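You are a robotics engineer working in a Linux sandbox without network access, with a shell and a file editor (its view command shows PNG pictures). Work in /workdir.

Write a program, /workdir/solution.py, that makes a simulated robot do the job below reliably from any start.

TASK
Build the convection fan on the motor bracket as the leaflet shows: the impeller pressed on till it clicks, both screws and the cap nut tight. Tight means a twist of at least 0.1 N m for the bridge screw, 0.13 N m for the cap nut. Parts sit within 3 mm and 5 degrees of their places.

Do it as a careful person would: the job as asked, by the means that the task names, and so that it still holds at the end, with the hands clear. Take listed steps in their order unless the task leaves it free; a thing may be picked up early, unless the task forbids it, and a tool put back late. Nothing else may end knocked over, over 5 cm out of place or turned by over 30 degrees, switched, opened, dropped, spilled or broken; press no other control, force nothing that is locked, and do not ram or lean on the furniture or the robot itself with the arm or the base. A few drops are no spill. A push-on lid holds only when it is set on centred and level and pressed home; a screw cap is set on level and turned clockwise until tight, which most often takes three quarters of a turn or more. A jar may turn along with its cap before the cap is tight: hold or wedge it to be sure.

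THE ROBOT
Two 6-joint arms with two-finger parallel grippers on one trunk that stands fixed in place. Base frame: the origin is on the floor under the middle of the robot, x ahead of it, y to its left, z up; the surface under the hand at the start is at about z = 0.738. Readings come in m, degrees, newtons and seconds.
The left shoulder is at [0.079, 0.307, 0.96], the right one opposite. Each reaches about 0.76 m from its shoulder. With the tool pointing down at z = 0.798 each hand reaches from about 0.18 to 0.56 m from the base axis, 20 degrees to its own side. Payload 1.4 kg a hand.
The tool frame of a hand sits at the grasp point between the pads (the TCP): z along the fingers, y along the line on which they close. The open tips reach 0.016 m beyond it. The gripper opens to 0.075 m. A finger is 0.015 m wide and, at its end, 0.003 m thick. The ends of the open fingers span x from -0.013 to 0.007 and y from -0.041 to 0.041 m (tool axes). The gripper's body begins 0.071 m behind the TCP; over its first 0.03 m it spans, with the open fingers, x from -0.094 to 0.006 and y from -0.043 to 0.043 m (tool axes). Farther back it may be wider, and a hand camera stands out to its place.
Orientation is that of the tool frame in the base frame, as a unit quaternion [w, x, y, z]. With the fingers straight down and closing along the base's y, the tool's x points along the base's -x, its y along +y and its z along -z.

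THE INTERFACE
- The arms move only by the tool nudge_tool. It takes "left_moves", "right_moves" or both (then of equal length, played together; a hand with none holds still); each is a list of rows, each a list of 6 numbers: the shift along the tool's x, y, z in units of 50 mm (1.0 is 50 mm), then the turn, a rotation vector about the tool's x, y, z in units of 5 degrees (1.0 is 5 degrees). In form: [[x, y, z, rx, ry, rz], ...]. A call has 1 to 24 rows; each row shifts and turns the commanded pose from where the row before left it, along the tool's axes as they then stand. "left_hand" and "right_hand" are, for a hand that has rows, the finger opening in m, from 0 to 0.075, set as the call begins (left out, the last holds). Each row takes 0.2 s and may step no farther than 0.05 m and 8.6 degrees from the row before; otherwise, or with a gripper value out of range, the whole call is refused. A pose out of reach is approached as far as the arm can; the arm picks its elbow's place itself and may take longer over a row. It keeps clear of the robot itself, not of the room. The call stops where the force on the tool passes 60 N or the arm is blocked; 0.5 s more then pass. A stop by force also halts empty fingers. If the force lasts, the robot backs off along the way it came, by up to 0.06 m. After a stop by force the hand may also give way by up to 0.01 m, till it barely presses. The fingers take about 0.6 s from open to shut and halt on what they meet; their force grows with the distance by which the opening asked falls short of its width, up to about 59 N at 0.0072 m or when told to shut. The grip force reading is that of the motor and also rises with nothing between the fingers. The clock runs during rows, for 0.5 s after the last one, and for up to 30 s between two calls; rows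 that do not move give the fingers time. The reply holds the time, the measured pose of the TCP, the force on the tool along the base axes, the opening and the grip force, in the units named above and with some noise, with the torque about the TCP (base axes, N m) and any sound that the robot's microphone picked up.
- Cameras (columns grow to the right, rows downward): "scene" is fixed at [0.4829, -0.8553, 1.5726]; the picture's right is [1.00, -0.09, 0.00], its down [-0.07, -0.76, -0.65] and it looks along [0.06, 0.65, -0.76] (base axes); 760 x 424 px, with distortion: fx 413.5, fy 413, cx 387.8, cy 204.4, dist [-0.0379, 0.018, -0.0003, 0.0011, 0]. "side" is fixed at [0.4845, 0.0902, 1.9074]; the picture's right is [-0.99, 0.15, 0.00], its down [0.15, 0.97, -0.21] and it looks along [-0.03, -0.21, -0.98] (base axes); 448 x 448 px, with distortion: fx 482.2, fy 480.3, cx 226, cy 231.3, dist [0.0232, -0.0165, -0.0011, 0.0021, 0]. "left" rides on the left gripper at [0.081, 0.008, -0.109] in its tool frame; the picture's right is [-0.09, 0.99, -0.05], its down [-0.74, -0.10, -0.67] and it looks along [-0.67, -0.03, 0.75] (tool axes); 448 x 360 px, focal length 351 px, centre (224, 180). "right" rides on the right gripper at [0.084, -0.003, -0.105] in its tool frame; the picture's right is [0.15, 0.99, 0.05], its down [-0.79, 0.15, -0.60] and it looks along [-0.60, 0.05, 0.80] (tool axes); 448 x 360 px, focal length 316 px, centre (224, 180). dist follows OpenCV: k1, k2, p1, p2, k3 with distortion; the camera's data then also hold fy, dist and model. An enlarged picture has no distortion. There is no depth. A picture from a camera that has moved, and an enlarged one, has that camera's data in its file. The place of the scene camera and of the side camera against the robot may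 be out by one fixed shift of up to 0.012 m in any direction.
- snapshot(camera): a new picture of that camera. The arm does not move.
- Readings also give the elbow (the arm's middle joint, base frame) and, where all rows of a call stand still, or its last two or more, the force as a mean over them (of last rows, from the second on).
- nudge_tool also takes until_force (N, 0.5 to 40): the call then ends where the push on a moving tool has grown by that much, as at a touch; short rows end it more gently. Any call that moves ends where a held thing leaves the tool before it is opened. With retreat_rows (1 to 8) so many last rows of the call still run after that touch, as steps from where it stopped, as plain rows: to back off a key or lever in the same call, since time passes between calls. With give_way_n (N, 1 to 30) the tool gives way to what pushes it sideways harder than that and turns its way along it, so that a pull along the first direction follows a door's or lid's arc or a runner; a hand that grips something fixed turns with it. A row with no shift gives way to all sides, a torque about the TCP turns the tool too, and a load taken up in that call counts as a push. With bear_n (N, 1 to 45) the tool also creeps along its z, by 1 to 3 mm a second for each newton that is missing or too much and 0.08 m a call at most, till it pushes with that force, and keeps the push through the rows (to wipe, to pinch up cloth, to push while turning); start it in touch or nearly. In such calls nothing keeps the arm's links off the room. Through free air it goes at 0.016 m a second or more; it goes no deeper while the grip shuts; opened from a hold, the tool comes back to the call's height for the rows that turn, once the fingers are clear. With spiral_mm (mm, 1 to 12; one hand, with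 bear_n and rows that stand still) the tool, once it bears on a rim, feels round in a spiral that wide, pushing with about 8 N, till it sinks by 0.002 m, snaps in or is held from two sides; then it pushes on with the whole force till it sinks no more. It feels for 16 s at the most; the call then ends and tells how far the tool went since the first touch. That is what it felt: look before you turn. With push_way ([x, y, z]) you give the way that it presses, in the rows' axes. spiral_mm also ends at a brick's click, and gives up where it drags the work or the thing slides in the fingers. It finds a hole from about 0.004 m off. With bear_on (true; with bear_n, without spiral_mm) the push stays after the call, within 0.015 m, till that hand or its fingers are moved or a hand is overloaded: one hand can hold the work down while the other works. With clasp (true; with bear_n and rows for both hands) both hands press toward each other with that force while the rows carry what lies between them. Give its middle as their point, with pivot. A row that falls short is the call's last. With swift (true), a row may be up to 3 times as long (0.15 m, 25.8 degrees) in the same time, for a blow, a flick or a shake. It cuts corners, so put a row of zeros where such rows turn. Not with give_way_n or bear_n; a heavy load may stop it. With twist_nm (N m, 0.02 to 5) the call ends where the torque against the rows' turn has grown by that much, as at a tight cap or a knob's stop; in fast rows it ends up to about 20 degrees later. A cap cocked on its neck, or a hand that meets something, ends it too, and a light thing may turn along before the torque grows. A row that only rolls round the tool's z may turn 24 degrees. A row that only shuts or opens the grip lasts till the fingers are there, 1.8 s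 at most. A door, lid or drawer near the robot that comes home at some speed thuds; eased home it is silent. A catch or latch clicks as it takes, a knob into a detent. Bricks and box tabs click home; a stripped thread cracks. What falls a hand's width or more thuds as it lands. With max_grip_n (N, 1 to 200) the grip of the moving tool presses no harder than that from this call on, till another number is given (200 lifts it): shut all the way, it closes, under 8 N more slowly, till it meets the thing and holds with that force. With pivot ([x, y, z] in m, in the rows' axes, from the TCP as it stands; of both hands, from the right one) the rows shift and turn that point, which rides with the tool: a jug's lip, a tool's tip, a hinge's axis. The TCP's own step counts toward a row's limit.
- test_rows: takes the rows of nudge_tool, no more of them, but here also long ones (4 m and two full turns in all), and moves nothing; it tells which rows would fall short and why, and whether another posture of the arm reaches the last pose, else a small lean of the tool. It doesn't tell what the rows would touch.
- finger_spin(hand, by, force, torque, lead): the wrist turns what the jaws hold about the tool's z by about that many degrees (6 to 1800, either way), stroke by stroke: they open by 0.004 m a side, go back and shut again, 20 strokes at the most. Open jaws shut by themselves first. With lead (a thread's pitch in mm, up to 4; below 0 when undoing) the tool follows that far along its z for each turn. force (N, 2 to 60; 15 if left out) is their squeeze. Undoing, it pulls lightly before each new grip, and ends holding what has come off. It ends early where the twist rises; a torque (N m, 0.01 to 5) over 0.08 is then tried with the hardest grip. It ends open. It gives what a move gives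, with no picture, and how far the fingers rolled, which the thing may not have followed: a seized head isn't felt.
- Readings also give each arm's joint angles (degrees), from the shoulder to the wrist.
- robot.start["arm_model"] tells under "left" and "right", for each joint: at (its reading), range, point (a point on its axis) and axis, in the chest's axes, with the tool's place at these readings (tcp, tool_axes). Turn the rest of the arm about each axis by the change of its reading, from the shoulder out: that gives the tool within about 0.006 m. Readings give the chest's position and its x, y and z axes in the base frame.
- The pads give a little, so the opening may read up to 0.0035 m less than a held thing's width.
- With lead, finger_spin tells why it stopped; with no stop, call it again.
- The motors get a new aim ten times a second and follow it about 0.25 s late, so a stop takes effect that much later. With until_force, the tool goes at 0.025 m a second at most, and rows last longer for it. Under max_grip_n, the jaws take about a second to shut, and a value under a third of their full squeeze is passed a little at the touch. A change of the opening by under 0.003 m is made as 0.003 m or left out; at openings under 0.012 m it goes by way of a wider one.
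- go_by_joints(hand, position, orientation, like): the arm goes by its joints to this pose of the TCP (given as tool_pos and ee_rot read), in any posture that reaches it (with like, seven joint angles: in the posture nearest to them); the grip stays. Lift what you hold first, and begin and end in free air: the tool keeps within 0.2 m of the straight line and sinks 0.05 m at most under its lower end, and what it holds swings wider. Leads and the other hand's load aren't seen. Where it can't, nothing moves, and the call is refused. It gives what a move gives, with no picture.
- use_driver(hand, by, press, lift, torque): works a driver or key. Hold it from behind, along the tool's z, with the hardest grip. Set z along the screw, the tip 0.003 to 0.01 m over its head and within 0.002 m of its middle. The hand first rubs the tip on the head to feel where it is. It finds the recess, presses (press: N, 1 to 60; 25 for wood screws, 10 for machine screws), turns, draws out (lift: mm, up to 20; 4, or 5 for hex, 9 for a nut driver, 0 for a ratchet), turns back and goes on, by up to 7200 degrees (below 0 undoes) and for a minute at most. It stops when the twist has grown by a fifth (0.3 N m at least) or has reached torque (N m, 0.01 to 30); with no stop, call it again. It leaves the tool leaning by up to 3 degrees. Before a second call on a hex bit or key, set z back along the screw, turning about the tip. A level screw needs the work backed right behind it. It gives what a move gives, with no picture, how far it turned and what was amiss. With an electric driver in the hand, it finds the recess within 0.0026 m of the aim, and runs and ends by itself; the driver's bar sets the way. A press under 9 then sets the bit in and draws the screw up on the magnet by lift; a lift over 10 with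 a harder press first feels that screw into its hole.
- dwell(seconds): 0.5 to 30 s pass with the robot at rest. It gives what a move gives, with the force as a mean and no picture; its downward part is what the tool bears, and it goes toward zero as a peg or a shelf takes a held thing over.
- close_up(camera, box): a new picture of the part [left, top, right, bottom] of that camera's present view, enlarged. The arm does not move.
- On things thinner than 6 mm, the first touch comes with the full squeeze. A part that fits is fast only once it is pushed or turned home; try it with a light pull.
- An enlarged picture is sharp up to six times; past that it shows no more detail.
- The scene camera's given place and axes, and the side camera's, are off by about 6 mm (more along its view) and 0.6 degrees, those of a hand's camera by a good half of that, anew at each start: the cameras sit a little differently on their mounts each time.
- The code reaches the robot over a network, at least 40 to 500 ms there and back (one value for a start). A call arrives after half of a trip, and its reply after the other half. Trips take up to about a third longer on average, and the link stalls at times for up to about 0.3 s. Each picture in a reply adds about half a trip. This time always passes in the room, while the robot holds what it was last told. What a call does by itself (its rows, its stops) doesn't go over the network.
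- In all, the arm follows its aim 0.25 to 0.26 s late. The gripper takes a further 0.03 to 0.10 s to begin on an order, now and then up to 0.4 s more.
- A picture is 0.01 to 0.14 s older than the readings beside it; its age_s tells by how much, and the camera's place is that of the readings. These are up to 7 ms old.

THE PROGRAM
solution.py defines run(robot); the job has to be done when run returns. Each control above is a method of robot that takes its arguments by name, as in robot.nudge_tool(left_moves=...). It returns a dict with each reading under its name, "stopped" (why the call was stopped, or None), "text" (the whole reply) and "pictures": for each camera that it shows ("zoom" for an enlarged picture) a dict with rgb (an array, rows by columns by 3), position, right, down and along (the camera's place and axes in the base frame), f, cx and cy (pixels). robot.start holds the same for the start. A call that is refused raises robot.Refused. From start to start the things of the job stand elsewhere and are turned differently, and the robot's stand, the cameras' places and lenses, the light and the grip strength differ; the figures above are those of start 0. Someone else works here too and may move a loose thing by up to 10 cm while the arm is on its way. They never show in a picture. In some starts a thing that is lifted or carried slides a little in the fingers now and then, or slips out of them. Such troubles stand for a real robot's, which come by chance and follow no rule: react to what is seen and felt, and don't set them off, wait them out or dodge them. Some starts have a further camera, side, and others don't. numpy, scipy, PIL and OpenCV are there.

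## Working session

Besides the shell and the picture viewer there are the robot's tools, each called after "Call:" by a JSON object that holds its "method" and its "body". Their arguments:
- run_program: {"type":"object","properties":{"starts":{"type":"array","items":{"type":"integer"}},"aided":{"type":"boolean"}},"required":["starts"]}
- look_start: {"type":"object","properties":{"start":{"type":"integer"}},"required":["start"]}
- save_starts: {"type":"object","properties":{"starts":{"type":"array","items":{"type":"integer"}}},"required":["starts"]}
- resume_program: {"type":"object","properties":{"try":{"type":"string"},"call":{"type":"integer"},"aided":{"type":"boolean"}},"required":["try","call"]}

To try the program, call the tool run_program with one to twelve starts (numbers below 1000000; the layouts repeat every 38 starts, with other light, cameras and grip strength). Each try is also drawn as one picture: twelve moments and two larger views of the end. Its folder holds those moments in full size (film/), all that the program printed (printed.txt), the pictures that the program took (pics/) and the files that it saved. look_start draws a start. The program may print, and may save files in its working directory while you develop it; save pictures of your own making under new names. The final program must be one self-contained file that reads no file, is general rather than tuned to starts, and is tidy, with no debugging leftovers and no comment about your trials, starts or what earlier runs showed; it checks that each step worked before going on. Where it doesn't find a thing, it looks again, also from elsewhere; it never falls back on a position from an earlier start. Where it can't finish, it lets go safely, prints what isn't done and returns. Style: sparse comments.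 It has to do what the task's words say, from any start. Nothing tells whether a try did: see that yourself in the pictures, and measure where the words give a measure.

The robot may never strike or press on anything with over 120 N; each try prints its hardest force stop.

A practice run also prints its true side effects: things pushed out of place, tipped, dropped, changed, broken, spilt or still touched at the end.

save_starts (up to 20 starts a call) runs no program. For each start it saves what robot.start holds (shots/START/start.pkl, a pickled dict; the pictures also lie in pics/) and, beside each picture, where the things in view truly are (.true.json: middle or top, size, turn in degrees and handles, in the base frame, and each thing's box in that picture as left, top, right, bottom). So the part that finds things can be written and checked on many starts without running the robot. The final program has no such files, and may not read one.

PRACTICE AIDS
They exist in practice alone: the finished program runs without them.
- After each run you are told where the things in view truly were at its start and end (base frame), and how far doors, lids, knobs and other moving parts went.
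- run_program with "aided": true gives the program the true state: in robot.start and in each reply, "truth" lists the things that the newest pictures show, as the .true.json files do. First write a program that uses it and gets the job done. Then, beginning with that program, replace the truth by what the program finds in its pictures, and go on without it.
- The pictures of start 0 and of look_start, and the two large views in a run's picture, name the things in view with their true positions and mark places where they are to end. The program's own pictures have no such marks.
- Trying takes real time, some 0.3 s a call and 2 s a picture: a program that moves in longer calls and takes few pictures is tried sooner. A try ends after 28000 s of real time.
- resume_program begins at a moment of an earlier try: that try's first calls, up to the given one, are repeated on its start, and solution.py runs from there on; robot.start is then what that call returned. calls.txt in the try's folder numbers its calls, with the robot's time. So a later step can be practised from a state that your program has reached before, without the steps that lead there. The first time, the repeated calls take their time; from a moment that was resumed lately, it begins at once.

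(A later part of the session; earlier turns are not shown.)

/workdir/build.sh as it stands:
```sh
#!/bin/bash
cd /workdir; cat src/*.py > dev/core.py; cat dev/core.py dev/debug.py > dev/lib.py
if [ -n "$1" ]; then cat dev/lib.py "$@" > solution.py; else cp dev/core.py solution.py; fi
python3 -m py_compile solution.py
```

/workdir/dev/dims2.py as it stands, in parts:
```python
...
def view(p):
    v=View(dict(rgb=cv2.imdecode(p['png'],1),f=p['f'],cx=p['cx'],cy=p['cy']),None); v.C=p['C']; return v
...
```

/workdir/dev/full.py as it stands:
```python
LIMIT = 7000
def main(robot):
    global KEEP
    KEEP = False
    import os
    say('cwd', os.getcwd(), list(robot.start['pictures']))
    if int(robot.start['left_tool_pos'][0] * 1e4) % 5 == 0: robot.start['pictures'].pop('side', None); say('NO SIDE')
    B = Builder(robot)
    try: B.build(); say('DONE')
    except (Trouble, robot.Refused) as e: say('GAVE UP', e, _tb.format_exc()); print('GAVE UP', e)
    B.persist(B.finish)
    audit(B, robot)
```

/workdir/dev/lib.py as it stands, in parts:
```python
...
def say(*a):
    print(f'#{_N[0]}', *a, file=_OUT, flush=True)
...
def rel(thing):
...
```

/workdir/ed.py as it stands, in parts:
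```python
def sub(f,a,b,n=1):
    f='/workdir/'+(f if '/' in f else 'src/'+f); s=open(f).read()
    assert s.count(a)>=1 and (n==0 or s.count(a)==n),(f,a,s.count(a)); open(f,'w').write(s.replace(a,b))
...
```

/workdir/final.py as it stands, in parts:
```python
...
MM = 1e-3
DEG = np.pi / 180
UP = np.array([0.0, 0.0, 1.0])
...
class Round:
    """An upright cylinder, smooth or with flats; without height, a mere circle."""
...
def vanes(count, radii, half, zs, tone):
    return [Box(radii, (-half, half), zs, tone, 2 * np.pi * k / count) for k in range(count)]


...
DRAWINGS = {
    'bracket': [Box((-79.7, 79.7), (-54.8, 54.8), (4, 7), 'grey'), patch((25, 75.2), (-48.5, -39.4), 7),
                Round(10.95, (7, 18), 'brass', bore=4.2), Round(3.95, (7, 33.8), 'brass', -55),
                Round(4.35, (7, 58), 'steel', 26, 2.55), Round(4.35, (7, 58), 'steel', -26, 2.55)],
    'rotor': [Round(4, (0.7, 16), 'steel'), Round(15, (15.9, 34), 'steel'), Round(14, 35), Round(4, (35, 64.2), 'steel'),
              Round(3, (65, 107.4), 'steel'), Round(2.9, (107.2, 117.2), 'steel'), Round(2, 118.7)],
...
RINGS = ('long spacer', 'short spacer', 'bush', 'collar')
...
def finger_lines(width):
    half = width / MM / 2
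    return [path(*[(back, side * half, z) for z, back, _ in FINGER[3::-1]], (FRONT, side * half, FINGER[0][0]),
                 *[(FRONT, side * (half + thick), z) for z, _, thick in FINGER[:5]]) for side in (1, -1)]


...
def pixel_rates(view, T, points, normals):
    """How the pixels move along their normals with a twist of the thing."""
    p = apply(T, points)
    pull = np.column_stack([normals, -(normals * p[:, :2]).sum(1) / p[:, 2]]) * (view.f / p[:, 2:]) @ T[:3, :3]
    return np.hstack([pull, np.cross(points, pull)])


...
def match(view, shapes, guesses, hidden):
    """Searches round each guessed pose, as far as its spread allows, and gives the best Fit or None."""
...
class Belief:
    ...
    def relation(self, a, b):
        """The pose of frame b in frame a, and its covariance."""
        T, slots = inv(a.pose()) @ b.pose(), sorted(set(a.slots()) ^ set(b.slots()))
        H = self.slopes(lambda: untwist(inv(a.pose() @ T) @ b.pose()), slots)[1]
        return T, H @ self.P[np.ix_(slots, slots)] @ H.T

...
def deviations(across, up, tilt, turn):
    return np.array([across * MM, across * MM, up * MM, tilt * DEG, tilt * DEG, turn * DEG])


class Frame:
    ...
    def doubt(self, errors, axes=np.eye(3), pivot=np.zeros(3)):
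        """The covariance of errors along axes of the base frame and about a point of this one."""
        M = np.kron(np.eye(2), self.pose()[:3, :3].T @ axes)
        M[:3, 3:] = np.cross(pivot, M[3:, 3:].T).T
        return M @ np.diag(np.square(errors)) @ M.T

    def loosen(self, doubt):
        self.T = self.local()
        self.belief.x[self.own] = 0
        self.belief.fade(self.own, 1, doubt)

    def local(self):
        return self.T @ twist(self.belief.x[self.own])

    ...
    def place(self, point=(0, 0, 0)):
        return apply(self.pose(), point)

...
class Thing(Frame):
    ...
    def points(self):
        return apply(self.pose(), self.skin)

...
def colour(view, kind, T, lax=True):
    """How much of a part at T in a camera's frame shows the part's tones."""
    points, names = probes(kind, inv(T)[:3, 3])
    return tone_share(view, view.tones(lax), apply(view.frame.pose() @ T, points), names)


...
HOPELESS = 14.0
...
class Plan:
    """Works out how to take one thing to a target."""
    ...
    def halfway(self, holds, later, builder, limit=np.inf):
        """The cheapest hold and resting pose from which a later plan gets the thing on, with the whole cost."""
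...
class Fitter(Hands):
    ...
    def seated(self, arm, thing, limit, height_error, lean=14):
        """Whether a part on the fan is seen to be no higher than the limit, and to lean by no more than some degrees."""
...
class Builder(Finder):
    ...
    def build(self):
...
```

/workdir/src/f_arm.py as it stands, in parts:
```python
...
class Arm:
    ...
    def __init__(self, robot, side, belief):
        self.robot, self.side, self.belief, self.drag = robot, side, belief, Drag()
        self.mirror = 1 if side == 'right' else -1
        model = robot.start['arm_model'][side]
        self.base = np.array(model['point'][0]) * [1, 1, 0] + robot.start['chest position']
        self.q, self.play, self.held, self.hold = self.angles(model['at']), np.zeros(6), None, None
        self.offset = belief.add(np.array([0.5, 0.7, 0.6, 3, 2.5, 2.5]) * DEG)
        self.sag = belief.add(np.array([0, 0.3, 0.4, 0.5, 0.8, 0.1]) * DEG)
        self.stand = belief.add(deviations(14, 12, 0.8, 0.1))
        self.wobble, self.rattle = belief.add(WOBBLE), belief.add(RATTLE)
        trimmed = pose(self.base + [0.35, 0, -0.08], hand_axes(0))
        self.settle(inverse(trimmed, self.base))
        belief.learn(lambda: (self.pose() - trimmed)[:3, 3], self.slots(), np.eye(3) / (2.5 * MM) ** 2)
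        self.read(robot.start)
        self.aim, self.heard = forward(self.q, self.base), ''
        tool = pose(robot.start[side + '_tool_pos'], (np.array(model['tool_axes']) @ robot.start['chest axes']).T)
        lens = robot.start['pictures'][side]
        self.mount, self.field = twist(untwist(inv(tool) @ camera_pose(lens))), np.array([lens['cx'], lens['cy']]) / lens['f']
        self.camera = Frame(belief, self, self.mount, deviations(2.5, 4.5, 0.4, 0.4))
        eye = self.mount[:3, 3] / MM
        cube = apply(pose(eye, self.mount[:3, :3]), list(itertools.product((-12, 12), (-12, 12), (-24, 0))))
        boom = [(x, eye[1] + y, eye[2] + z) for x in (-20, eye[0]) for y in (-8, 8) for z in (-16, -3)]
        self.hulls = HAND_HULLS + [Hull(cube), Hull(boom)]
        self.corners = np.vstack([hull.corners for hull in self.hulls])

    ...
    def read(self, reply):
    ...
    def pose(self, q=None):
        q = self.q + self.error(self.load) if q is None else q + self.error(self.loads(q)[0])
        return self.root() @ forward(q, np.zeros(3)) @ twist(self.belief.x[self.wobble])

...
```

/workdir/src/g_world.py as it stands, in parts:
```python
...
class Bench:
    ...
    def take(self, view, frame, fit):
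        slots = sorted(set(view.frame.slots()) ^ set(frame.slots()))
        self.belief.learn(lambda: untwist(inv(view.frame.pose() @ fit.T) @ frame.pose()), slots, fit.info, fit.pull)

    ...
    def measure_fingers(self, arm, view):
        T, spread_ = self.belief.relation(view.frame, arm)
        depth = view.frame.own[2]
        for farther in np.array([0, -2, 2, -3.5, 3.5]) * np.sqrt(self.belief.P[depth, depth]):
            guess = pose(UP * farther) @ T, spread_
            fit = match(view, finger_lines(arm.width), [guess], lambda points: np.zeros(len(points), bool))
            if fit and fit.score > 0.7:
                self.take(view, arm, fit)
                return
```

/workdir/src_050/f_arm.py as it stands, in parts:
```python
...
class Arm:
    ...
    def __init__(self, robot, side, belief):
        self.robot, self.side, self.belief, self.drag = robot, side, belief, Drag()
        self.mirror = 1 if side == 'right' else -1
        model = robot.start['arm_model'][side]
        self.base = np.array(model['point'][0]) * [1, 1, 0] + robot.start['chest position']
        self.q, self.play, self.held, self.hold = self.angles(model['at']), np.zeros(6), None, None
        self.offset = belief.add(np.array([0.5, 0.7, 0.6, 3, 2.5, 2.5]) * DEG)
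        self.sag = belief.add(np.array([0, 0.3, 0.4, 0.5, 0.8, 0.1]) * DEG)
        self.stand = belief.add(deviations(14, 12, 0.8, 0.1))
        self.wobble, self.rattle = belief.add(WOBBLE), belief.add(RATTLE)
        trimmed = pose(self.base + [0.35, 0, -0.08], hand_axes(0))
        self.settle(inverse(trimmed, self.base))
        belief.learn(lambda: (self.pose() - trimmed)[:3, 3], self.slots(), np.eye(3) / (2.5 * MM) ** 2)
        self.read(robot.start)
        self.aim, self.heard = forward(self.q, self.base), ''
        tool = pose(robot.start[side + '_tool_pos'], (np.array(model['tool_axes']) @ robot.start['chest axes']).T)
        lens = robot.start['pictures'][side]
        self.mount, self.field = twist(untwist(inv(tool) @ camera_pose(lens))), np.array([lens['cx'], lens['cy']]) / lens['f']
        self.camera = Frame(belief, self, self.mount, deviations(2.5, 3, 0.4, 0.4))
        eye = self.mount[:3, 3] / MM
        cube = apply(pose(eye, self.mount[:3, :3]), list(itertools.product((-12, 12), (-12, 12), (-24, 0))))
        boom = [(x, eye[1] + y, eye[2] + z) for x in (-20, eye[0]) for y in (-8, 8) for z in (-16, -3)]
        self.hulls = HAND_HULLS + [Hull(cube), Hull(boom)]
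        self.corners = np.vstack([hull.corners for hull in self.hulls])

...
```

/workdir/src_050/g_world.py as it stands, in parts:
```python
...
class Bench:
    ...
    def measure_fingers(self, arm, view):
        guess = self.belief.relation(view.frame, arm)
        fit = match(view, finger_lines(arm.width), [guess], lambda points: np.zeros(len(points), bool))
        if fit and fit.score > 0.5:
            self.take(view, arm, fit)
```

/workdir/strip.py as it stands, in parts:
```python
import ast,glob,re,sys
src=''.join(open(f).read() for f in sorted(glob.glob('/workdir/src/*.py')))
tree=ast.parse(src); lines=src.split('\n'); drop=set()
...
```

```bash
cd /workdir && python3 - <<'EOF'
exec(open('/workdir/ed.py').read())
sub('f_arm.py',"self.mount, deviations(2.5, 3, 0.4, 0.4))","self.mount, deviations(2.5, 4.5, 0.4, 0.4))")
sub('g_world.py',"""        guess = self.belief.relation(view.frame, arm)
        fit = match(view, finger_lines(arm.width), [guess], lambda points: np.zeros(len(points), bool))
        if fit and fit.score > 0.5:
            self.take(view, arm, fit)
""","""        T, spread_ = self.belief.relation(view.frame, arm)
        depth = view.frame.own[2]
        for farther in np.array([0, -2, 2, -3.5, 3.5]) * np.sqrt(self.belief.P[depth, depth]):
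            guess = pose(UP * farther) @ T, spread_
            fit = match(view, finger_lines(arm.width), [guess], lambda points: np.zeros(len(points), bool))
            if fit and fit.score > 0.7:
                self.take(view, arm, fit)
                return
""")
EOF
grep -n "measure_fingers" -A12 src/g_world.py | head -20; grep -n "refusal" -B6 -A4 src/f_arm.py; grep -n "score" src/k_find.py; grep -n "cost" src/l_job.py; grep -n "def proud" -A28 src/*.py; python3 strip.py
```

```text
166:    def measure_fingers(self, arm, view):
167-        T, spread_ = self.belief.relation(view.frame, arm)
168-        depth = view.frame.own[2]
169-        for farther in np.array([0, -2, 2, -3.5, 3.5]) * np.sqrt(self.belief.P[depth, depth]):
170-            guess = pose(UP * farther) @ T, spread_
171-            fit = match(view, finger_lines(arm.width), [guess], lambda points: np.zeros(len(points), bool))
172-            if fit and fit.score > 0.7:
173-                self.take(view, arm, fit)
174-                return
175-
176-
207-    def aim_at(self, T):
208-        """Commands a pose outright, so that the errors of many rows do not add up."""
209-        turn = np.roll(Rotation.from_matrix(T[:3, :3]).as_quat(), 1)
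210-        try:
211-            self.read(self.robot.go_by_joints(hand=self.side, position=T[:3, 3].tolist(), orientation=turn.tolist()))
212-            self.aim = T
213:        except self.robot.Refused as refusal:
214:            say('REFUSED', refusal)
215-            self.read(self.robot.nudge_tool(**{self.side + '_moves': self.rows_to(inverse(T, self.base))}))
216-
217-    def relax(self):
218-        """Takes all strain off the joints where they stand."""
62:        """Poses at which a part could lie, by the colours alone, each with a score."""
78:        scores = np.zeros((len(turns), len(spots)))
79:        for row, turn in zip(scores, turns):
84:        score = scores.max(0) + np.minimum(bare - 0.4, 0.3 * (bare - 0.4))
86:        while len(found) < 4 and score.max(initial=0) > 0.42:
87:            k = score.argmax()
88:            found.append((score[k], yawed(turns[scores[:, k].argmax()], spots[k]) @ pose(-middle) @ attitude))
89:            score[norm(spots - spots[k], axis=1) < 1.5 * size] = 0
108:            T, toned = view.frame.pose() @ fit.T, colour(view, kind, fit.T, self.lax or fit.score > 0.8) > 0.55 or kind in LARGE
110:            say('confirm', view.cam, kind, T[:3, 3] / MM, f'{fit.score:.2f} {fit.share:.2f} {fit.count} {toned} {self.overlap(core(kind, T), self.things, ledge):.2f}', borne); DBG(view, thing, fit)
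112:                return fit, fit.score * min(fit.share, 0.7) - 0.002 * fit.strain, fit.share > min(0.7, 1.5 - fit.score)
164:            for score, T in sorted(found, key=lambda entry: -entry[0])[:self.missing()[kind] + 2]:
166:                    say('cand', kind, T[:3, 3] / MM, round(score, 2))
36:        least = holds[0].cost if holds else np.inf
42:        cost, hold, T = plan.halfway(holds, later, self.builder, limit)
43:        say('halfway', thing.kind, len(holds), cost, limit)
56:            if holds and holds[0].cost < 4.5 and any(self.shift(other, self.outlook(other), depth=depth + 1) for other in group):
70:        hold.grip, hold.space, hold.cost = inv(thing.local()), plan.spaces[arm], 0
81:        def cost(T, arm, moved):
100:        costs = [cost(*option) for option in options]
101:        for k in np.argsort(costs):
102:            if costs[k] < np.inf and all(norm(options[k][0][:2, 3] - bad) > 0.025 for bad in self.bad_sites * options[k][2]):
103:                say('site', costs[k], costs[:2], options[k][0][:2, 3], yaw_of(options[k][0]) / DEG, options[k][1].side, options[k][2])
141:                costs = [min([hold.cost for hold in plan.some_holds()], default=HOPELESS) for plan in (Plan(self, thing, None), later)]
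142:                say('prepare', thing.kind, costs)
143:                if costs[1] >= min(costs[0] + 1.5, HOPELESS) and self.shift(thing, later):
164:            cost, hold, _ = options[0]
165:            say('PLAN', seat.kind, cost)
166:            if not any(cost > 3 and self.shift(plan.thing, plan, cost - DETOUR.get(seat.kind, 2)) for _, _, plan in options):
src/j_skills.py:624:    def proud(self, arm, seat):
src/j_skills.py-625-        """Whether a threaded part stands higher than a tight one; None if it cannot be made out."""
src/j_skills.py-626-        tight = THREADS[seat.kind][0]
src/j_skills.py-627-        self.assume(seat.part, [seat.place[0], 0, tight], 0, 1.5)
src/j_skills.py-628-        self.mounted['bridge'].loosen(self.mounted['bridge'].doubt(deviations(0.5, 0.3, 0.3, 1)))
src/j_skills.py-629-        with suppress(Lost):
src/j_skills.py-630-            down = self.seated(arm, seat.part, tight + 2.5 * MM, 4)
src/j_skills.py-631-            say('tight', down, seat.felt, seat.part.local()[:3, 3] / MM, rel(seat.part))
src/j_skills.py-632-            return not down
src/j_skills.py-633-        return None
src/j_skills.py-634-
src/j_skills.py-635-    def spin(self, seat, helper):
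src/j_skills.py-636-        """Turns a threaded part, while the other hand holds against it. Gives the arm that did it."""
src/j_skills.py-637-        thing, bracket, (tight, level) = seat.part, self.mounted['bracket'], THREADS[seat.kind]
src/j_skills.py-638-        opening, spot = (GRIPS[thing.kind][0].width + 9) * MM, np.array([seat.place[0], 0, level])
src/j_skills.py-639-
src/j_skills.py-640-        def at(turn, lift=0.0):
src/j_skills.py-641-            return plumb(bracket.place(spot + UP * lift), turn)
src/j_skills.py-642-        seat.tries += 1
src/j_skills.py-643-        if seat.kind == 'nut':
src/j_skills.py-644-            self.wedge(helper)
src/j_skills.py-645-        turns, arm = max(((self.sector(arm, thing, at(0), opening), arm) for arm in self.arms if not arm.busy),
src/j_skills.py-646-                         key=lambda pair: len(pair[0]) - 4 * (pair[1] is helper))
src/j_skills.py-647-        if seat.kind == 'screw' and turns and seat.tries < 4:
src/j_skills.py-648-            with suppress(Blocked):
src/j_skills.py-649-                self.steady(arm.partner, [arm.surface(arm.joints(at(turn))) for turn in np.linspace(turns[0], turns[-1], 4)])
src/j_skills.py-650-                turns = self.sector(arm, thing, at(0), opening)
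src/j_skills.py-651-        if len(turns) < 4:
src/j_skills.py-652-            raise Trouble(f'there is no room to turn the {thing.kind}')
undefined set()
unused {'refusal'}
unused attrs set()
unused local edges {'eye'}
unused local candidates {'row'}
unused local spot {'score'}
unused local shift {'cost'}
2720 lines; long: [(228, 136), (289, 133), (291, 132), (514, 137), (1053, 131), (1637, 131), (2598, 135)]
```

```bash
cd /workdir && python3 - <<'EOF'
exec(open('/workdir/ed.py').read())
sub('f_arm.py',"""        except self.robot.Refused as refusal:
            say('REFUSED', refusal)
""","""        except self.robot.Refused:
            say('REFUSED')
""")
sub('k_find.py',"for score, T in sorted(found","for _, T in sorted(found")
sub('k_find.py',"say('cand', kind, T[:3, 3] / MM, round(score, 2))","say('cand', kind, T[:3, 3] / MM)")
sub('l_job.py',"        cost, hold, T = plan.halfway(holds, later, self.builder, limit)\n        say('halfway', thing.kind, len(holds), cost, limit)","        _, hold, T = plan.halfway(holds, later, self.builder, limit)\n        say('halfway', thing.kind, len(holds), _, limit)")
sub('j_skills.py',"""            down = self.seated(arm, seat.part, tight + 2.5 * MM, 4)
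            say('tight', down, seat.felt, seat.part.local()[:3, 3] / MM, rel(seat.part))
            return not down
""","""            return not self.seated(arm, seat.part, tight + 2.5 * MM, 4)
""")
EOF
python3 strip.py; grep -n "halfway" final.py; for n in $(python3 -c "
for k,l in enumerate(open('/workdir/final.py'),1):
    if len(l)>131: print(k)"); do sed -n "${n}p" final.py; done; sed -n 1,40p final.py; grep -n "#" final.py | grep -v "# -----"
```

```text
undefined set()
unused set()
unused attrs set()
unused local edges {'eye'}
unused local candidates {'row'}
2719 lines; long: [(228, 136), (289, 133), (291, 132), (514, 137), (1053, 131), (1637, 131), (2597, 135)]
1418:    def halfway(self, holds, later, builder, limit=np.inf):
2500:        _, hold, T = plan.halfway(holds, later, self.builder, limit)
2528:        T = self.site if thing.kind == 'bracket' else plan.halfway([hold], self.outlook(thing), self.builder)[2]
        return np.max([norm((points - self.centre)[:, :2], axis=1) - self.radius, self.low - points[:, 2], points[:, 2] - self.high], 0)
    'disc': [Round(27, (0, 1.5), 'white'), Round(8, (1.5, 12), 'white', bore=3.25)] + vanes(6, (14, 25.9), 0.62, (1.5, 11), 'white'),
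    'impeller': [Round(68, (0, 2), 'black'), Round(11.9, (2, 15), 'black', bore=3.1)] + vanes(8, (42, 67.3), 0.5, (2, 18), 'black'),
    rates = np.vstack([pixel_rates(view, home, np.tile(middle, (2, 1)), np.eye(2)), np.append(ray, np.cross(middle, ray)) / (ray @ ray)])
        return thing.parent is self.top and thing.kind in (*RINGS, 'washer', 'nut') and (colour(view, thing.kind, T) < 0.15 or any(
        thing.loosen(thing.doubt(np.array([1 * MM, 0.4 * MM, 0.8 * MM, 0.5 * DEG, DEG, 0.5 * DEG]), arm.pose()[:3, :3], hold.spot))
                costs = [min([hold.cost for hold in plan.some_holds()], default=HOPELESS) for plan in (Plan(self, thing, None), later)]
"""Builds the convection fan. Lengths are in metres, except the part drawings, which are in millimetres."""
import itertools
from collections import Counter, namedtuple
from contextlib import suppress

import cv2
import numpy as np
from numpy.linalg import inv, norm, solve
from scipy.ndimage import binary_erosion
from scipy.spatial import ConvexHull, cKDTree
from scipy.spatial.transform import Rotation

MM = 1e-3
DEG = np.pi / 180
UP = np.array([0.0, 0.0, 1.0])


class Trouble(Exception):
    """A step did not work out."""


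# ---------------------------------------------------------------- geometry

def rot(vector):
    return cv2.Rodrigues(np.array(vector, float))[0]


def pose(place=(0, 0, 0), axes=None):
    T = np.eye(4)
    T[:3, 3] = place
    if axes is not None:
        T[:3, :3] = axes
    return T


def yawed(angle, place=(0, 0, 0)):
    return pose(place, rot(UP * angle))


def yaw_of(T):
310:# A style of grip: x and z of the point between the pads, the width, the floor under the tips, a cost, the part's
311:# axis that the jaws close along (if they do), a turn of all this about z, and how far the hand leans round z.
321:ASLANT = Style(0, 11, 13, 0, 5)  # a screw taken anyhow, to be laid down elsewhere
323:# A finger by height: z, the x of its back edge, its thickness.
341:# The ranges of lightness, greenness and warmth against the bench.
495:                sizing = np.outer(ray, ray) / (1 + ray @ info @ ray)  # a small error of size looks like one of distance
1397:        if headstand(self.thing):  # leaning so far, it topples on to its side
1454:# For threaded parts: their height when tight, and the height of the fingertips that turn them.
1798:                self.turns = self.turns[:-1]  # so early, it is the hand that meets something
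1986:        seat.awry = screw and thing.local()[2, 2] < 0.99  # the jaws that turn it will stand it up
2019:            bracket.loosen(bracket.doubt(deviations(shift / 2, 0, 0, 1)))  # the impeller hides the rest
2146:# Where the hands survey from: the bearing toward the middle, the distance, the height, and the tilt, roll and lean of the tool.
2151:# Spots on the flat tops of parts, where a small one may come to lie.
2434:        blocks = np.isin(blobs, blobs[(blobs > 0) & (self.shore > 0.03)])  # slivers along the edge are unseen bench
2436:            (solid[32:54].mean(0) > 0.9) & solid[:15].all(0)))  # a driver's handle stands out over its shaft
2437:        heights = np.where(leaflets, np.minimum(1.9 * leaflets.cumsum(1), 66), heights)  # leaflets lean back
2440:        heights[(abs(beyond - 0.06) < CELL / 2) & (y < -0.4) & (x > 0.4)] = 50  # the next table
2453:        for frame in [self.top] + self.known('bracket'):  # from here on, the map is held to these two
```

```bash
cd /workdir && awk '/^# -+ the job/,0' final.py | head -330; grep -n "^# ---" final.py
```

```text
# ---------------------------------------------------------------- the job

PLATE = np.array([0.08, 0.055])
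DETOUR = {'rotor': 3.5, 'impeller': 2.5}


class Builder(Finder):
    """Goes through the leaflet, and finds a way on when a step goes wrong."""

    def __init__(self, robot):
        super().__init__(robot)
        self.seats, self.site, self.builder, self.touched = leaflet(), None, None, False
        self.bad_sites, self.prepared, self.sought = [], set(), set()

    def loose(self, kind=None):
        seated = [seat.part for seat in self.seats]
        return [thing for thing in self.things
                if thing not in seated and thing.kind not in ('bracket', 'rest') and kind in (None, thing.kind)]

    def carrier(self):
        return next((arm for arm in self.arms if arm.held), None)

    def outlook(self, thing):
        """A plan for a part as the fan will stand when its turn comes."""
        turn = max(k for k, seat in enumerate(self.seats) if seat.kind == thing.kind)
        earlier = [('bracket', np.zeros(3))] + [(seat.kind, seat.place) for seat in self.seats[:turn] if seat.kind != thing.kind]
        gone = [other for other in self.things if other.kind in dict(earlier)]
        return Plan(self, thing, self.seats[turn].target(self.site), gone,
                    [apply(self.site, SKINS[kind] + place) for kind, place in earlier])

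    def shift(self, thing, later, limit=np.inf, depth=0):
        """Moves a part to a handier place, or first what is in its way. Tells whether anything was moved."""
        plan = Plan(self, thing, None)
        holds = plan.some_holds()
        least = holds[0].cost if holds else np.inf
        if limit > 7 and least > 5 and self.unblock(thing, depth):
            return True
        if (not holds or least > 6.5 and thing.size < 0.02) and depth == 0 and thing.parent is self.top and any(
                self.draw(thing, brush) for brush in ([0] if holds else [0, 0.04, 0.06])):
            return True
        _, hold, T = plan.halfway(holds, later, self.builder, limit)
        if hold:
            self.pick(hold)
            self.set_down(hold.arm, T)
        return hold is not None

    def unblock(self, thing, depth=0):
        """Moves one of the parts away that leave the fingers no room at this one."""
        tree = cKDTree(thing.points())
        gaps = {other: tree.query(other.points())[0].min() for other in self.loose() if other is not thing}
        near = [other for other in sorted(gaps, key=gaps.get)[:4] if gaps[other] < 0.15 and depth < 2]
        for group in itertools.chain(*(itertools.combinations(near, n) for n in (1, 2))):
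            holds = Plan(self, thing, None, group).some_holds()
            if holds and holds[0].cost < 4.5 and any(self.shift(other, self.outlook(other), depth=depth + 1) for other in group):
                return True
        return False

    def dislodge(self, thing):
        """Looks again at a part that no plan can take, and every other time slides it a little, if it is small."""
        self.examine(None, thing)
        self.doubts[thing] += 1
        if self.doubts[thing] % 2 == 0 and thing.parent is self.top and thing.size < 0.02:
            self.draw(thing, 0)

    def put_aside(self, arm):
        thing, hold = arm.held, arm.hold
        plan = Plan(self, thing, None)
        hold.grip, hold.space, hold.cost = inv(thing.local()), plan.spaces[arm], 0
        T = self.site if thing.kind == 'bracket' else plan.halfway([hold], self.outlook(thing), self.builder)[2]
        self.set_down(arm, plan.anyhow(hold) if T is None else T)

    def sites(self, bracket):
        """Poses for the bracket at which one arm can build the fan and the other can help, the best first."""
        parts = [(thing, thing.points()[::1 + len(thing.skin) // 60, :2]) for thing in self.loose()]
        fixed = np.vstack([self.clutter] + [rest.points() for rest in self.known('rest')])
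        low, tall = (cKDTree(np.vstack([fixed[fixed[:, 2] > self.level() + z, :2], [9, 9]])) for z in (0, 0.11))
        plate = np.array(list(itertools.product(*(np.linspace(-half, half, 9) for half in PLATE), [0])))

        def cost(T, arm, moved):
            place, floor = T[:2, 3], apply(T, plate)[:, :2]
            helper = norm(place - arm.partner.base[:2])
            total = ((max(abs(norm(place - arm.base[:2]) - 0.38) - 0.025, 0) / 0.014) ** 2 + (max(helper - 0.42, 0) / 0.13) ** 2
                     + (wrap(yaw_of(T) - bearing(place - arm.base[:2]) - np.pi / 2, np.pi) / (18 * DEG)) ** 2
                     + 150 * max(0.17 - tall.query(place)[0], 0) + 100 * max(helper - 0.66, 0))
            if total > 9 or moved and (low.query(floor)[0].min() < 0.014 or self.inland(floor).min() < 6 * MM):
                return np.inf
            for thing, points in parts:
                total += 0.5 * DETOUR.get(thing.kind, 2) * (
                    (moved and (abs((points - place) @ T[:2, :2]) - PLATE).max(1).min() < 0.012)
                    or 0.5 * (helper > 0.44 and norm(points[0] - arm.base[:2]) > 0.6))
            return total + moved * (1.5 + 2 * norm(place - bracket.place()[:2]))
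        options = [(bracket.pose(), arm, False) for arm in self.arms]
        for arm, radius, inward, askew in itertools.product(
                self.arms, np.arange(0.33, 0.44, 0.01), np.arange(0, 66, 1.5) * DEG, np.arange(-30, 31, 10) * DEG):
            heading = inward * arm.mirror
            place = (arm.base + rot(UP * heading)[:, 0] * radius)[:2]
            options.append((yawed(heading + np.pi / 2 + askew, [*place, self.level()]), arm, True))
        costs = [cost(*option) for option in options]
        for k in np.argsort(costs):
            if costs[k] < np.inf and all(norm(options[k][0][:2, 3] - bad) > 0.025 for bad in self.bad_sites * options[k][2]):
                yield options[k]

    def place_bracket(self):
        """One move toward having the bracket where the arms can work on it. Tells when it is there."""
        if self.carrier():
            return self.put_aside(self.carrier())
        if not self.known('bracket') and not self.search('bracket'):
            raise Trouble('the bracket is not to be found')
        bracket = self.mounted['bracket'] = self.known('bracket')[0]
        for self.site, self.builder, moved in itertools.islice(self.sites(bracket), 12):
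            if not moved:
                self.examine(None, bracket)
                return True
            gaps = {thing: (abs(apply(inv(self.site), thing.points())[:, :2]) - PLATE).max(1).min() for thing in self.loose()}
            crowd = [thing for thing in gaps if gaps[thing] < 7 * MM]
            target = Target([self.site, self.site @ yawed(np.pi)])
            hold = Plan(self, bracket, target, crowd).direct(bracket.pose(), 9)[1]
            if hold and not crowd:
                self.site = target.best(hold.space, hold.grip, hold.width)[1]
                self.pick(hold)
                return self.set_down(hold.arm, self.site)
            if hold and any(self.shift(thing, self.outlook(thing)) for thing in crowd):
                return False
            if not Plan(self, bracket, None).some_holds() and self.unblock(bracket):
                return False
            self.bad_sites.append(self.site[:2, 3])
        raise Trouble('the bracket cannot be brought within reach')

    def prepare(self):
        """Moves one part that the growing fan would put out of reach. Tells when there is none."""
        if self.carrier():
            return self.put_aside(self.carrier())
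        for thing in [thing for thing in self.loose() if thing not in self.prepared]:
            later = self.outlook(thing)
            if thing.parent is not self.top and self.shift(thing, later):
                return False
            if later.direct(thing.pose(), 4)[1] is None:
                costs = [min([hold.cost for hold in plan.some_holds()], default=HOPELESS) for plan in (Plan(self, thing, None), later)]
                if costs[1] >= min(costs[0] + 1.5, HOPELESS) and self.shift(thing, later):
                    return False
            self.prepared.add(thing)
        return True

    def fill(self, seat):
        """One move toward having the part in its seat. Tells when it is there."""
        arm, self.site = self.carrier(), self.mounted['bracket'].pose()
        self.touched = bool(arm or seat.part)
        if arm:
            _, goal, short = seat.target(self.site).best(Space(self, arm), inv(arm.held.local()), arm.hold.width, 2)
            arm.hold.tries += 1
            if arm.held.kind != seat.kind or goal is None or arm.hold.blind or arm.hold.tries > 2 + (seat.kind != 'screw'):
                return self.put_aside(arm)
            self.mount(arm, seat, goal, short)
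        elif not seat.part:
            if not self.loose(seat.kind) and not self.search(seat.kind):
                raise Trouble(f'the {seat.kind} is not to be found')
            plans = [Plan(self, thing, seat.target(self.site)) for thing in self.loose(seat.kind)]
            plans = [plan for plan in plans if plan.thing.parent is not self.top] or plans
            options = sorted(((*plan.direct(plan.thing.pose(), HOPELESS), plan) for plan in plans), key=lambda option: option[0])
            cost, hold, _ = options[0]
            if not any(cost > 3 and self.shift(plan.thing, plan, cost - DETOUR.get(seat.kind, 2)) for _, _, plan in options):
                if hold is None:
                    self.dislodge(plans[0].thing)
                    raise Trouble(f'the {seat.kind} cannot be taken where it lies')
                self.pick(hold)
        else:
            if seat.kind in THREADS:
                self.tighten(seat, self.builder.partner)
            seat.done = True
        return seat.done

    def lose(self, thing):
        self.last_seen[thing.kind] = thing.place(thing.middle)
        self.things.remove(thing)
        self.sought.discard(thing.kind)
        for seat in self.seats:
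            if seat.part is thing:
                seat.clear()

    def recover(self, trouble):
        """Takes stock after a trouble: what has left the fingers or its place has to be found anew."""
        lost, begun = getattr(trouble, 'thing', None), self.seats[0].part is not None
        for arm in self.arms:
            self.belief.fade(arm.offset, 1, np.eye(6) * (0.15 * DEG) ** 2)
            if arm.held:
                arm.read(self.robot.dwell(seconds=1.0))
            if arm.holding() and arm.held is lost:
                arm.hold.blind, lost = True, None
            elif arm.held and not arm.holding():
                lost, arm.held = arm.held, None
                arm.drag.carry(0)
        if lost in self.things and not (begun and lost.kind == 'bracket'):
            self.lose(lost)
        for arm in sorted(self.arms, key=lambda arm: arm.busy):
            if not arm.parked:
                arm.relax()
                if arm.shut and not arm.held:
                    arm.grip(arm.width + 9 * MM)
                self.withdraw(arm, 0.05 * arm.busy, 0.03 * self.touched)
                if arm.partner.busy:
                    self.park(arm)
        if self.touched and not self.regain() and not self.carrier():
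            raise Trouble('the fan cannot be made out')

    def gather(self):
        """Searches once for each part that has gone missing, so that the hands know what lies where."""
        for kind in [kind for kind in self.missing() if kind not in self.sought]:
            self.sought.add(kind)
            while self.missing()[kind] and self.search(kind, kind not in self.last_seen):
                pass

    def persist(self, move, *arguments):
        """Repeats a move until it tells that its goal is reached."""
        troubles, pending = [], None
        for _ in range(40):
            try:
                if pending:
                    self.recover(pending)
                    pending = None
                if not self.carrier() and move != self.finish:
                    self.gather()
                if move(*arguments):
                    return
            except (Trouble, self.robot.Refused) as trouble:
                pending = trouble
                troubles.append(str(trouble))
                if troubles.count(str(trouble)) > 8:
                    raise
        raise Trouble('too many moves were in vain')

    def build(self):
        if self.shore is None:
            self.survey()
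        if not self.seats[0].part:
            self.persist(self.place_bracket)
            self.persist(self.prepare)
        for seat in self.seats:
            if not seat.done:
                self.persist(self.fill, seat)

    def finish(self):
        """Sets down what is still held and takes the hands away."""
        if self.carrier():
            return self.put_aside(self.carrier())
        for arm in sorted(self.arms, key=lambda arm: arm.busy):
            self.park(arm)
        return True


def run(robot):
    builder = Builder(robot)
    try:
        builder.build()
    except (Trouble, robot.Refused) as trouble:
        print(f'Stopped: {trouble}. Not done:', ', '.join(seat.kind for seat in builder.seats if not seat.done))
    try:
        builder.persist(builder.finish)
    except (Trouble, robot.Refused) as trouble:
        print(f'The hands could not be taken clear: {trouble}')
22:# ---------------------------------------------------------------- geometry
87:# ---------------------------------------------------------------- kinematics
147:# ---------------------------------------------------------------- shapes
271:# ---------------------------------------------------------------- part drawings
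339:# ---------------------------------------------------------------- pictures
540:# ---------------------------------------------------------------- what is known
644:# ---------------------------------------------------------------- arms
915:# ---------------------------------------------------------------- the bench
1090:# ---------------------------------------------------------------- free space
1219:# ---------------------------------------------------------------- planning
1452:# ---------------------------------------------------------------- handling
2144:# ---------------------------------------------------------------- finding things
2460:# ---------------------------------------------------------------- the job
```

```bash
cd /workdir && python3 - <<'EOF'
import glob
def sub(a,b):
    hits=[f for f in glob.glob('/workdir/src/*.py') if a in open(f).read()]
    assert len(hits)==1,(a,hits)
    s=open(hits[0]).read(); assert s.count(a)==1; open(hits[0],'w').write(s.replace(a,b))
sub("        return np.max([norm((points - self.centre)[:, :2], axis=1) - self.radius, self.low - points[:, 2], points[:, 2] - self.high], 0)",
    "        sideways = norm((points - self.centre)[:, :2], axis=1) - self.radius\n        return np.max([sideways, self.low - points[:, 2], points[:, 2] - self.high], 0)")
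sub("Round(8, (1.5, 12), 'white', bore=3.25)] + vanes(6, (14, 25.9), 0.62, (1.5, 11), 'white'),","Round(8, (1.5, 12), 'white', bore=3.25),\n             *vanes(6, (14, 25.9), 0.62, (1.5, 11), 'white')],")
sub("Round(11.9, (2, 15), 'black', bore=3.1)] + vanes(8, (42, 67.3), 0.5, (2, 18), 'black'),","Round(11.9, (2, 15), 'black', bore=3.1),\n                 *vanes(8, (42, 67.3), 0.5, (2, 18), 'black')],")
sub("    rates = np.vstack([pixel_rates(view, home, np.tile(middle, (2, 1)), np.eye(2)), np.append(","    rates = np.vstack([pixel_rates(view, home, np.tile(middle, (2, 1)), np.eye(2)),\n                       np.append(")
sub("""        return thing.parent is self.top and thing.kind in (*RINGS, 'washer', 'nut') and (colour(view, thing.kind, T) < 0.15 or any(
            norm(other.place(other.middle) - middle) < 6 * MM for other in self.things if other is not thing))""",
"""        return thing.parent is self.top and thing.kind in (*RINGS, 'washer', 'nut') and (
            colour(view, thing.kind, T) < 0.15
            or any(norm(other.place(other.middle) - middle) < 6 * MM for other in self.things if other is not thing))""")
sub("        thing.loosen(thing.doubt(np.array([1 * MM, 0.4 * MM, 0.8 * MM, 0.5 * DEG, DEG, 0.5 * DEG]), arm.pose()[:3, :3], hold.spot))",
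    "        errors = np.array([1 * MM, 0.4 * MM, 0.8 * MM, 0.5 * DEG, DEG, 0.5 * DEG])\n        thing.loosen(thing.doubt(errors, arm.pose()[:3, :3], hold.spot))")
sub("default=HOPELESS) for plan in (Plan(self, thing, None), later)]","default=HOPELESS)\n                         for plan in (Plan(self, thing, None), later)]")
sub("""        builder.build()
    except (Trouble, robot.Refused) as trouble:""","""        builder.build()
    except Exception as trouble:""")
EOF
python3 strip.py; grep -n "errors = np.array(\[1 \* MM" -B22 -A12 final.py; grep -n "def vanes" -A8 final.py; grep -n '"""' final.py | cut -d: -f2- | sed 's/^ *//' | grep -i "start\|run\|tri\|earlier\|found\|test"
```

```text
undefined set()
unused set()
unused attrs set()
unused local edges {'eye'}
unused local candidates {'row'}
2726 lines; long: []
1620-        if hold.room < 5 * MM:
1621-            arm.trim(PAD, apply(aim(distance), PAD), max(0.25 * hold.room, 0.5 * MM), tries=4)
1622-        start = arm.pose()
1623-        arm.follow(arm.line(start, pose(apply(aim(0), PAD) - apply(start, PAD)) @ start, 4 * MM))
1624-        arm.trim(PAD, apply(aim(0), PAD), 1.2 * MM, tries=3)
1625-        arm.grip(0, 4)
1626-        if not -4 * MM < arm.width - hold.width < 3 * MM:
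1627-            arm.grip(hold.opening)
1628-            raise Trouble(f'the grip on the {thing.kind} missed')
1629-        self.failed.clear()
1630-        self.attach(hold)
1631-        self.withdraw(arm)
1632-
1633-    def attach(self, hold):
1634-        """The jaws have centred and squared the thing."""
1635-        arm, thing = hold.arm, hold.thing
1636-        T = inv(arm.pose()) @ thing.pose()
1637-        spot, across = apply(T, hold.spot), np.array([0, 1.0, 0])
1638-        axis, axes = hold.style.axis, T[:3, :3] @ rot(UP * hold.style.turn)
1639-        width = across - axes[:, 2] * axes[1, 2] if axis is None else axes[:, axis] * np.sign(axes[1, axis])
1640-        squared = np.eye(3) if hold.blind else swing(width, across)
1641-        thing.fix(arm, arm.pose() @ pose(spot * [1, 0, 1], squared) @ pose(-spot) @ T)
1642:        errors = np.array([1 * MM, 0.4 * MM, 0.8 * MM, 0.5 * DEG, DEG, 0.5 * DEG])
1643-        thing.loosen(thing.doubt(errors, arm.pose()[:3, :3], hold.spot))
1644-        arm.held, arm.hold = thing, hold
1645-        arm.drag.carry(thing.weight)
1646-
1647-    def check_held(self, arm, view):
1648-        thing, errors = arm.held, np.array([3 * MM, 0.2 * MM, 3 * MM, 0.3 * DEG, 6 * DEG, 0.3 * DEG])
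1649-        before, slip = thing.local(), thing.doubt(errors, arm.pose()[:3, :3], arm.hold.spot)
1650-        if thing.kind in (*SPINNING, 'bracket'):
1651-            slip += thing.doubt(deviations(0, 0, 0, 4), pivot=arm.hold.spot)
1652-        thing.loosen(slip / 2500)
1653-        least, turn = 0.33 if thing.kind in (*THREADS, 'bracket') else 0.4, np.pi * (thing.kind in ('impeller', 'nut'))
1654-        if not arm.holding() or not any(self.measure(view, thing, slip * k, least, turn) for k in (1, 6)):
268:def vanes(count, radii, half, zs, tone):
269-    return [Box(radii, (-half, half), zs, tone, 2 * np.pi * k / count) for k in range(count)]
270-
271-
272-# ---------------------------------------------------------------- part drawings
273-
274-DRAWINGS = {
275-    'bracket': [Box((-79.7, 79.7), (-54.8, 54.8), (4, 7), 'grey'), patch((25, 75.2), (-48.5, -39.4), 7),
276-                Round(10.95, (7, 18), 'brass', bore=4.2), Round(3.95, (7, 33.8), 'brass', -55),
"""Eight maps of how clearly an edge with that normal runs through each pixel."""
"""Takes in that the quantity is about zero, with that information matrix."""
"""Learns how far the command has to run ahead of each joint, against friction and the weight in the hand."""
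"""Commands a pose outright, so that the errors of many rows do not add up."""
"""A test for whether points in the camera's frame are hidden by the hands or by other things."""
"""Turns until the twist stops the hand, and then tries in small steps whether the nut stands an ample twist."""
"""The longest run of clockwise turns about a part through which the hand can take this pose."""
"""The pose, near C, from which an earlier picture shows the things where they are now known to be."""
"""Takes stock after a trouble: what has left the fingers or its place has to be found anew."""
```

```bash
cd /workdir && ./build.sh dev/full.py && cp solution.py dev/debug051.py && rm -rf src_051 && cp -r src src_051 && cp dev/lib.py dev/lib051.py && python3 strip.py && cp final.py solution.py && python3 -c "
import solution,numpy as np
print(len(solution.DRAWINGS['disc']),len(solution.DRAWINGS['impeller']))" && md5sum solution.py && df -h /workdir | tail -1
```

```text
undefined set()
unused set()
unused attrs set()
unused local edges {'eye'}
unused local candidates {'row'}
2726 lines; long: []
8 10
bc9cc51d551d4c4e868e736b9aced8db  solution.py
/dev/vda        252G   28G   54G  34% /
```

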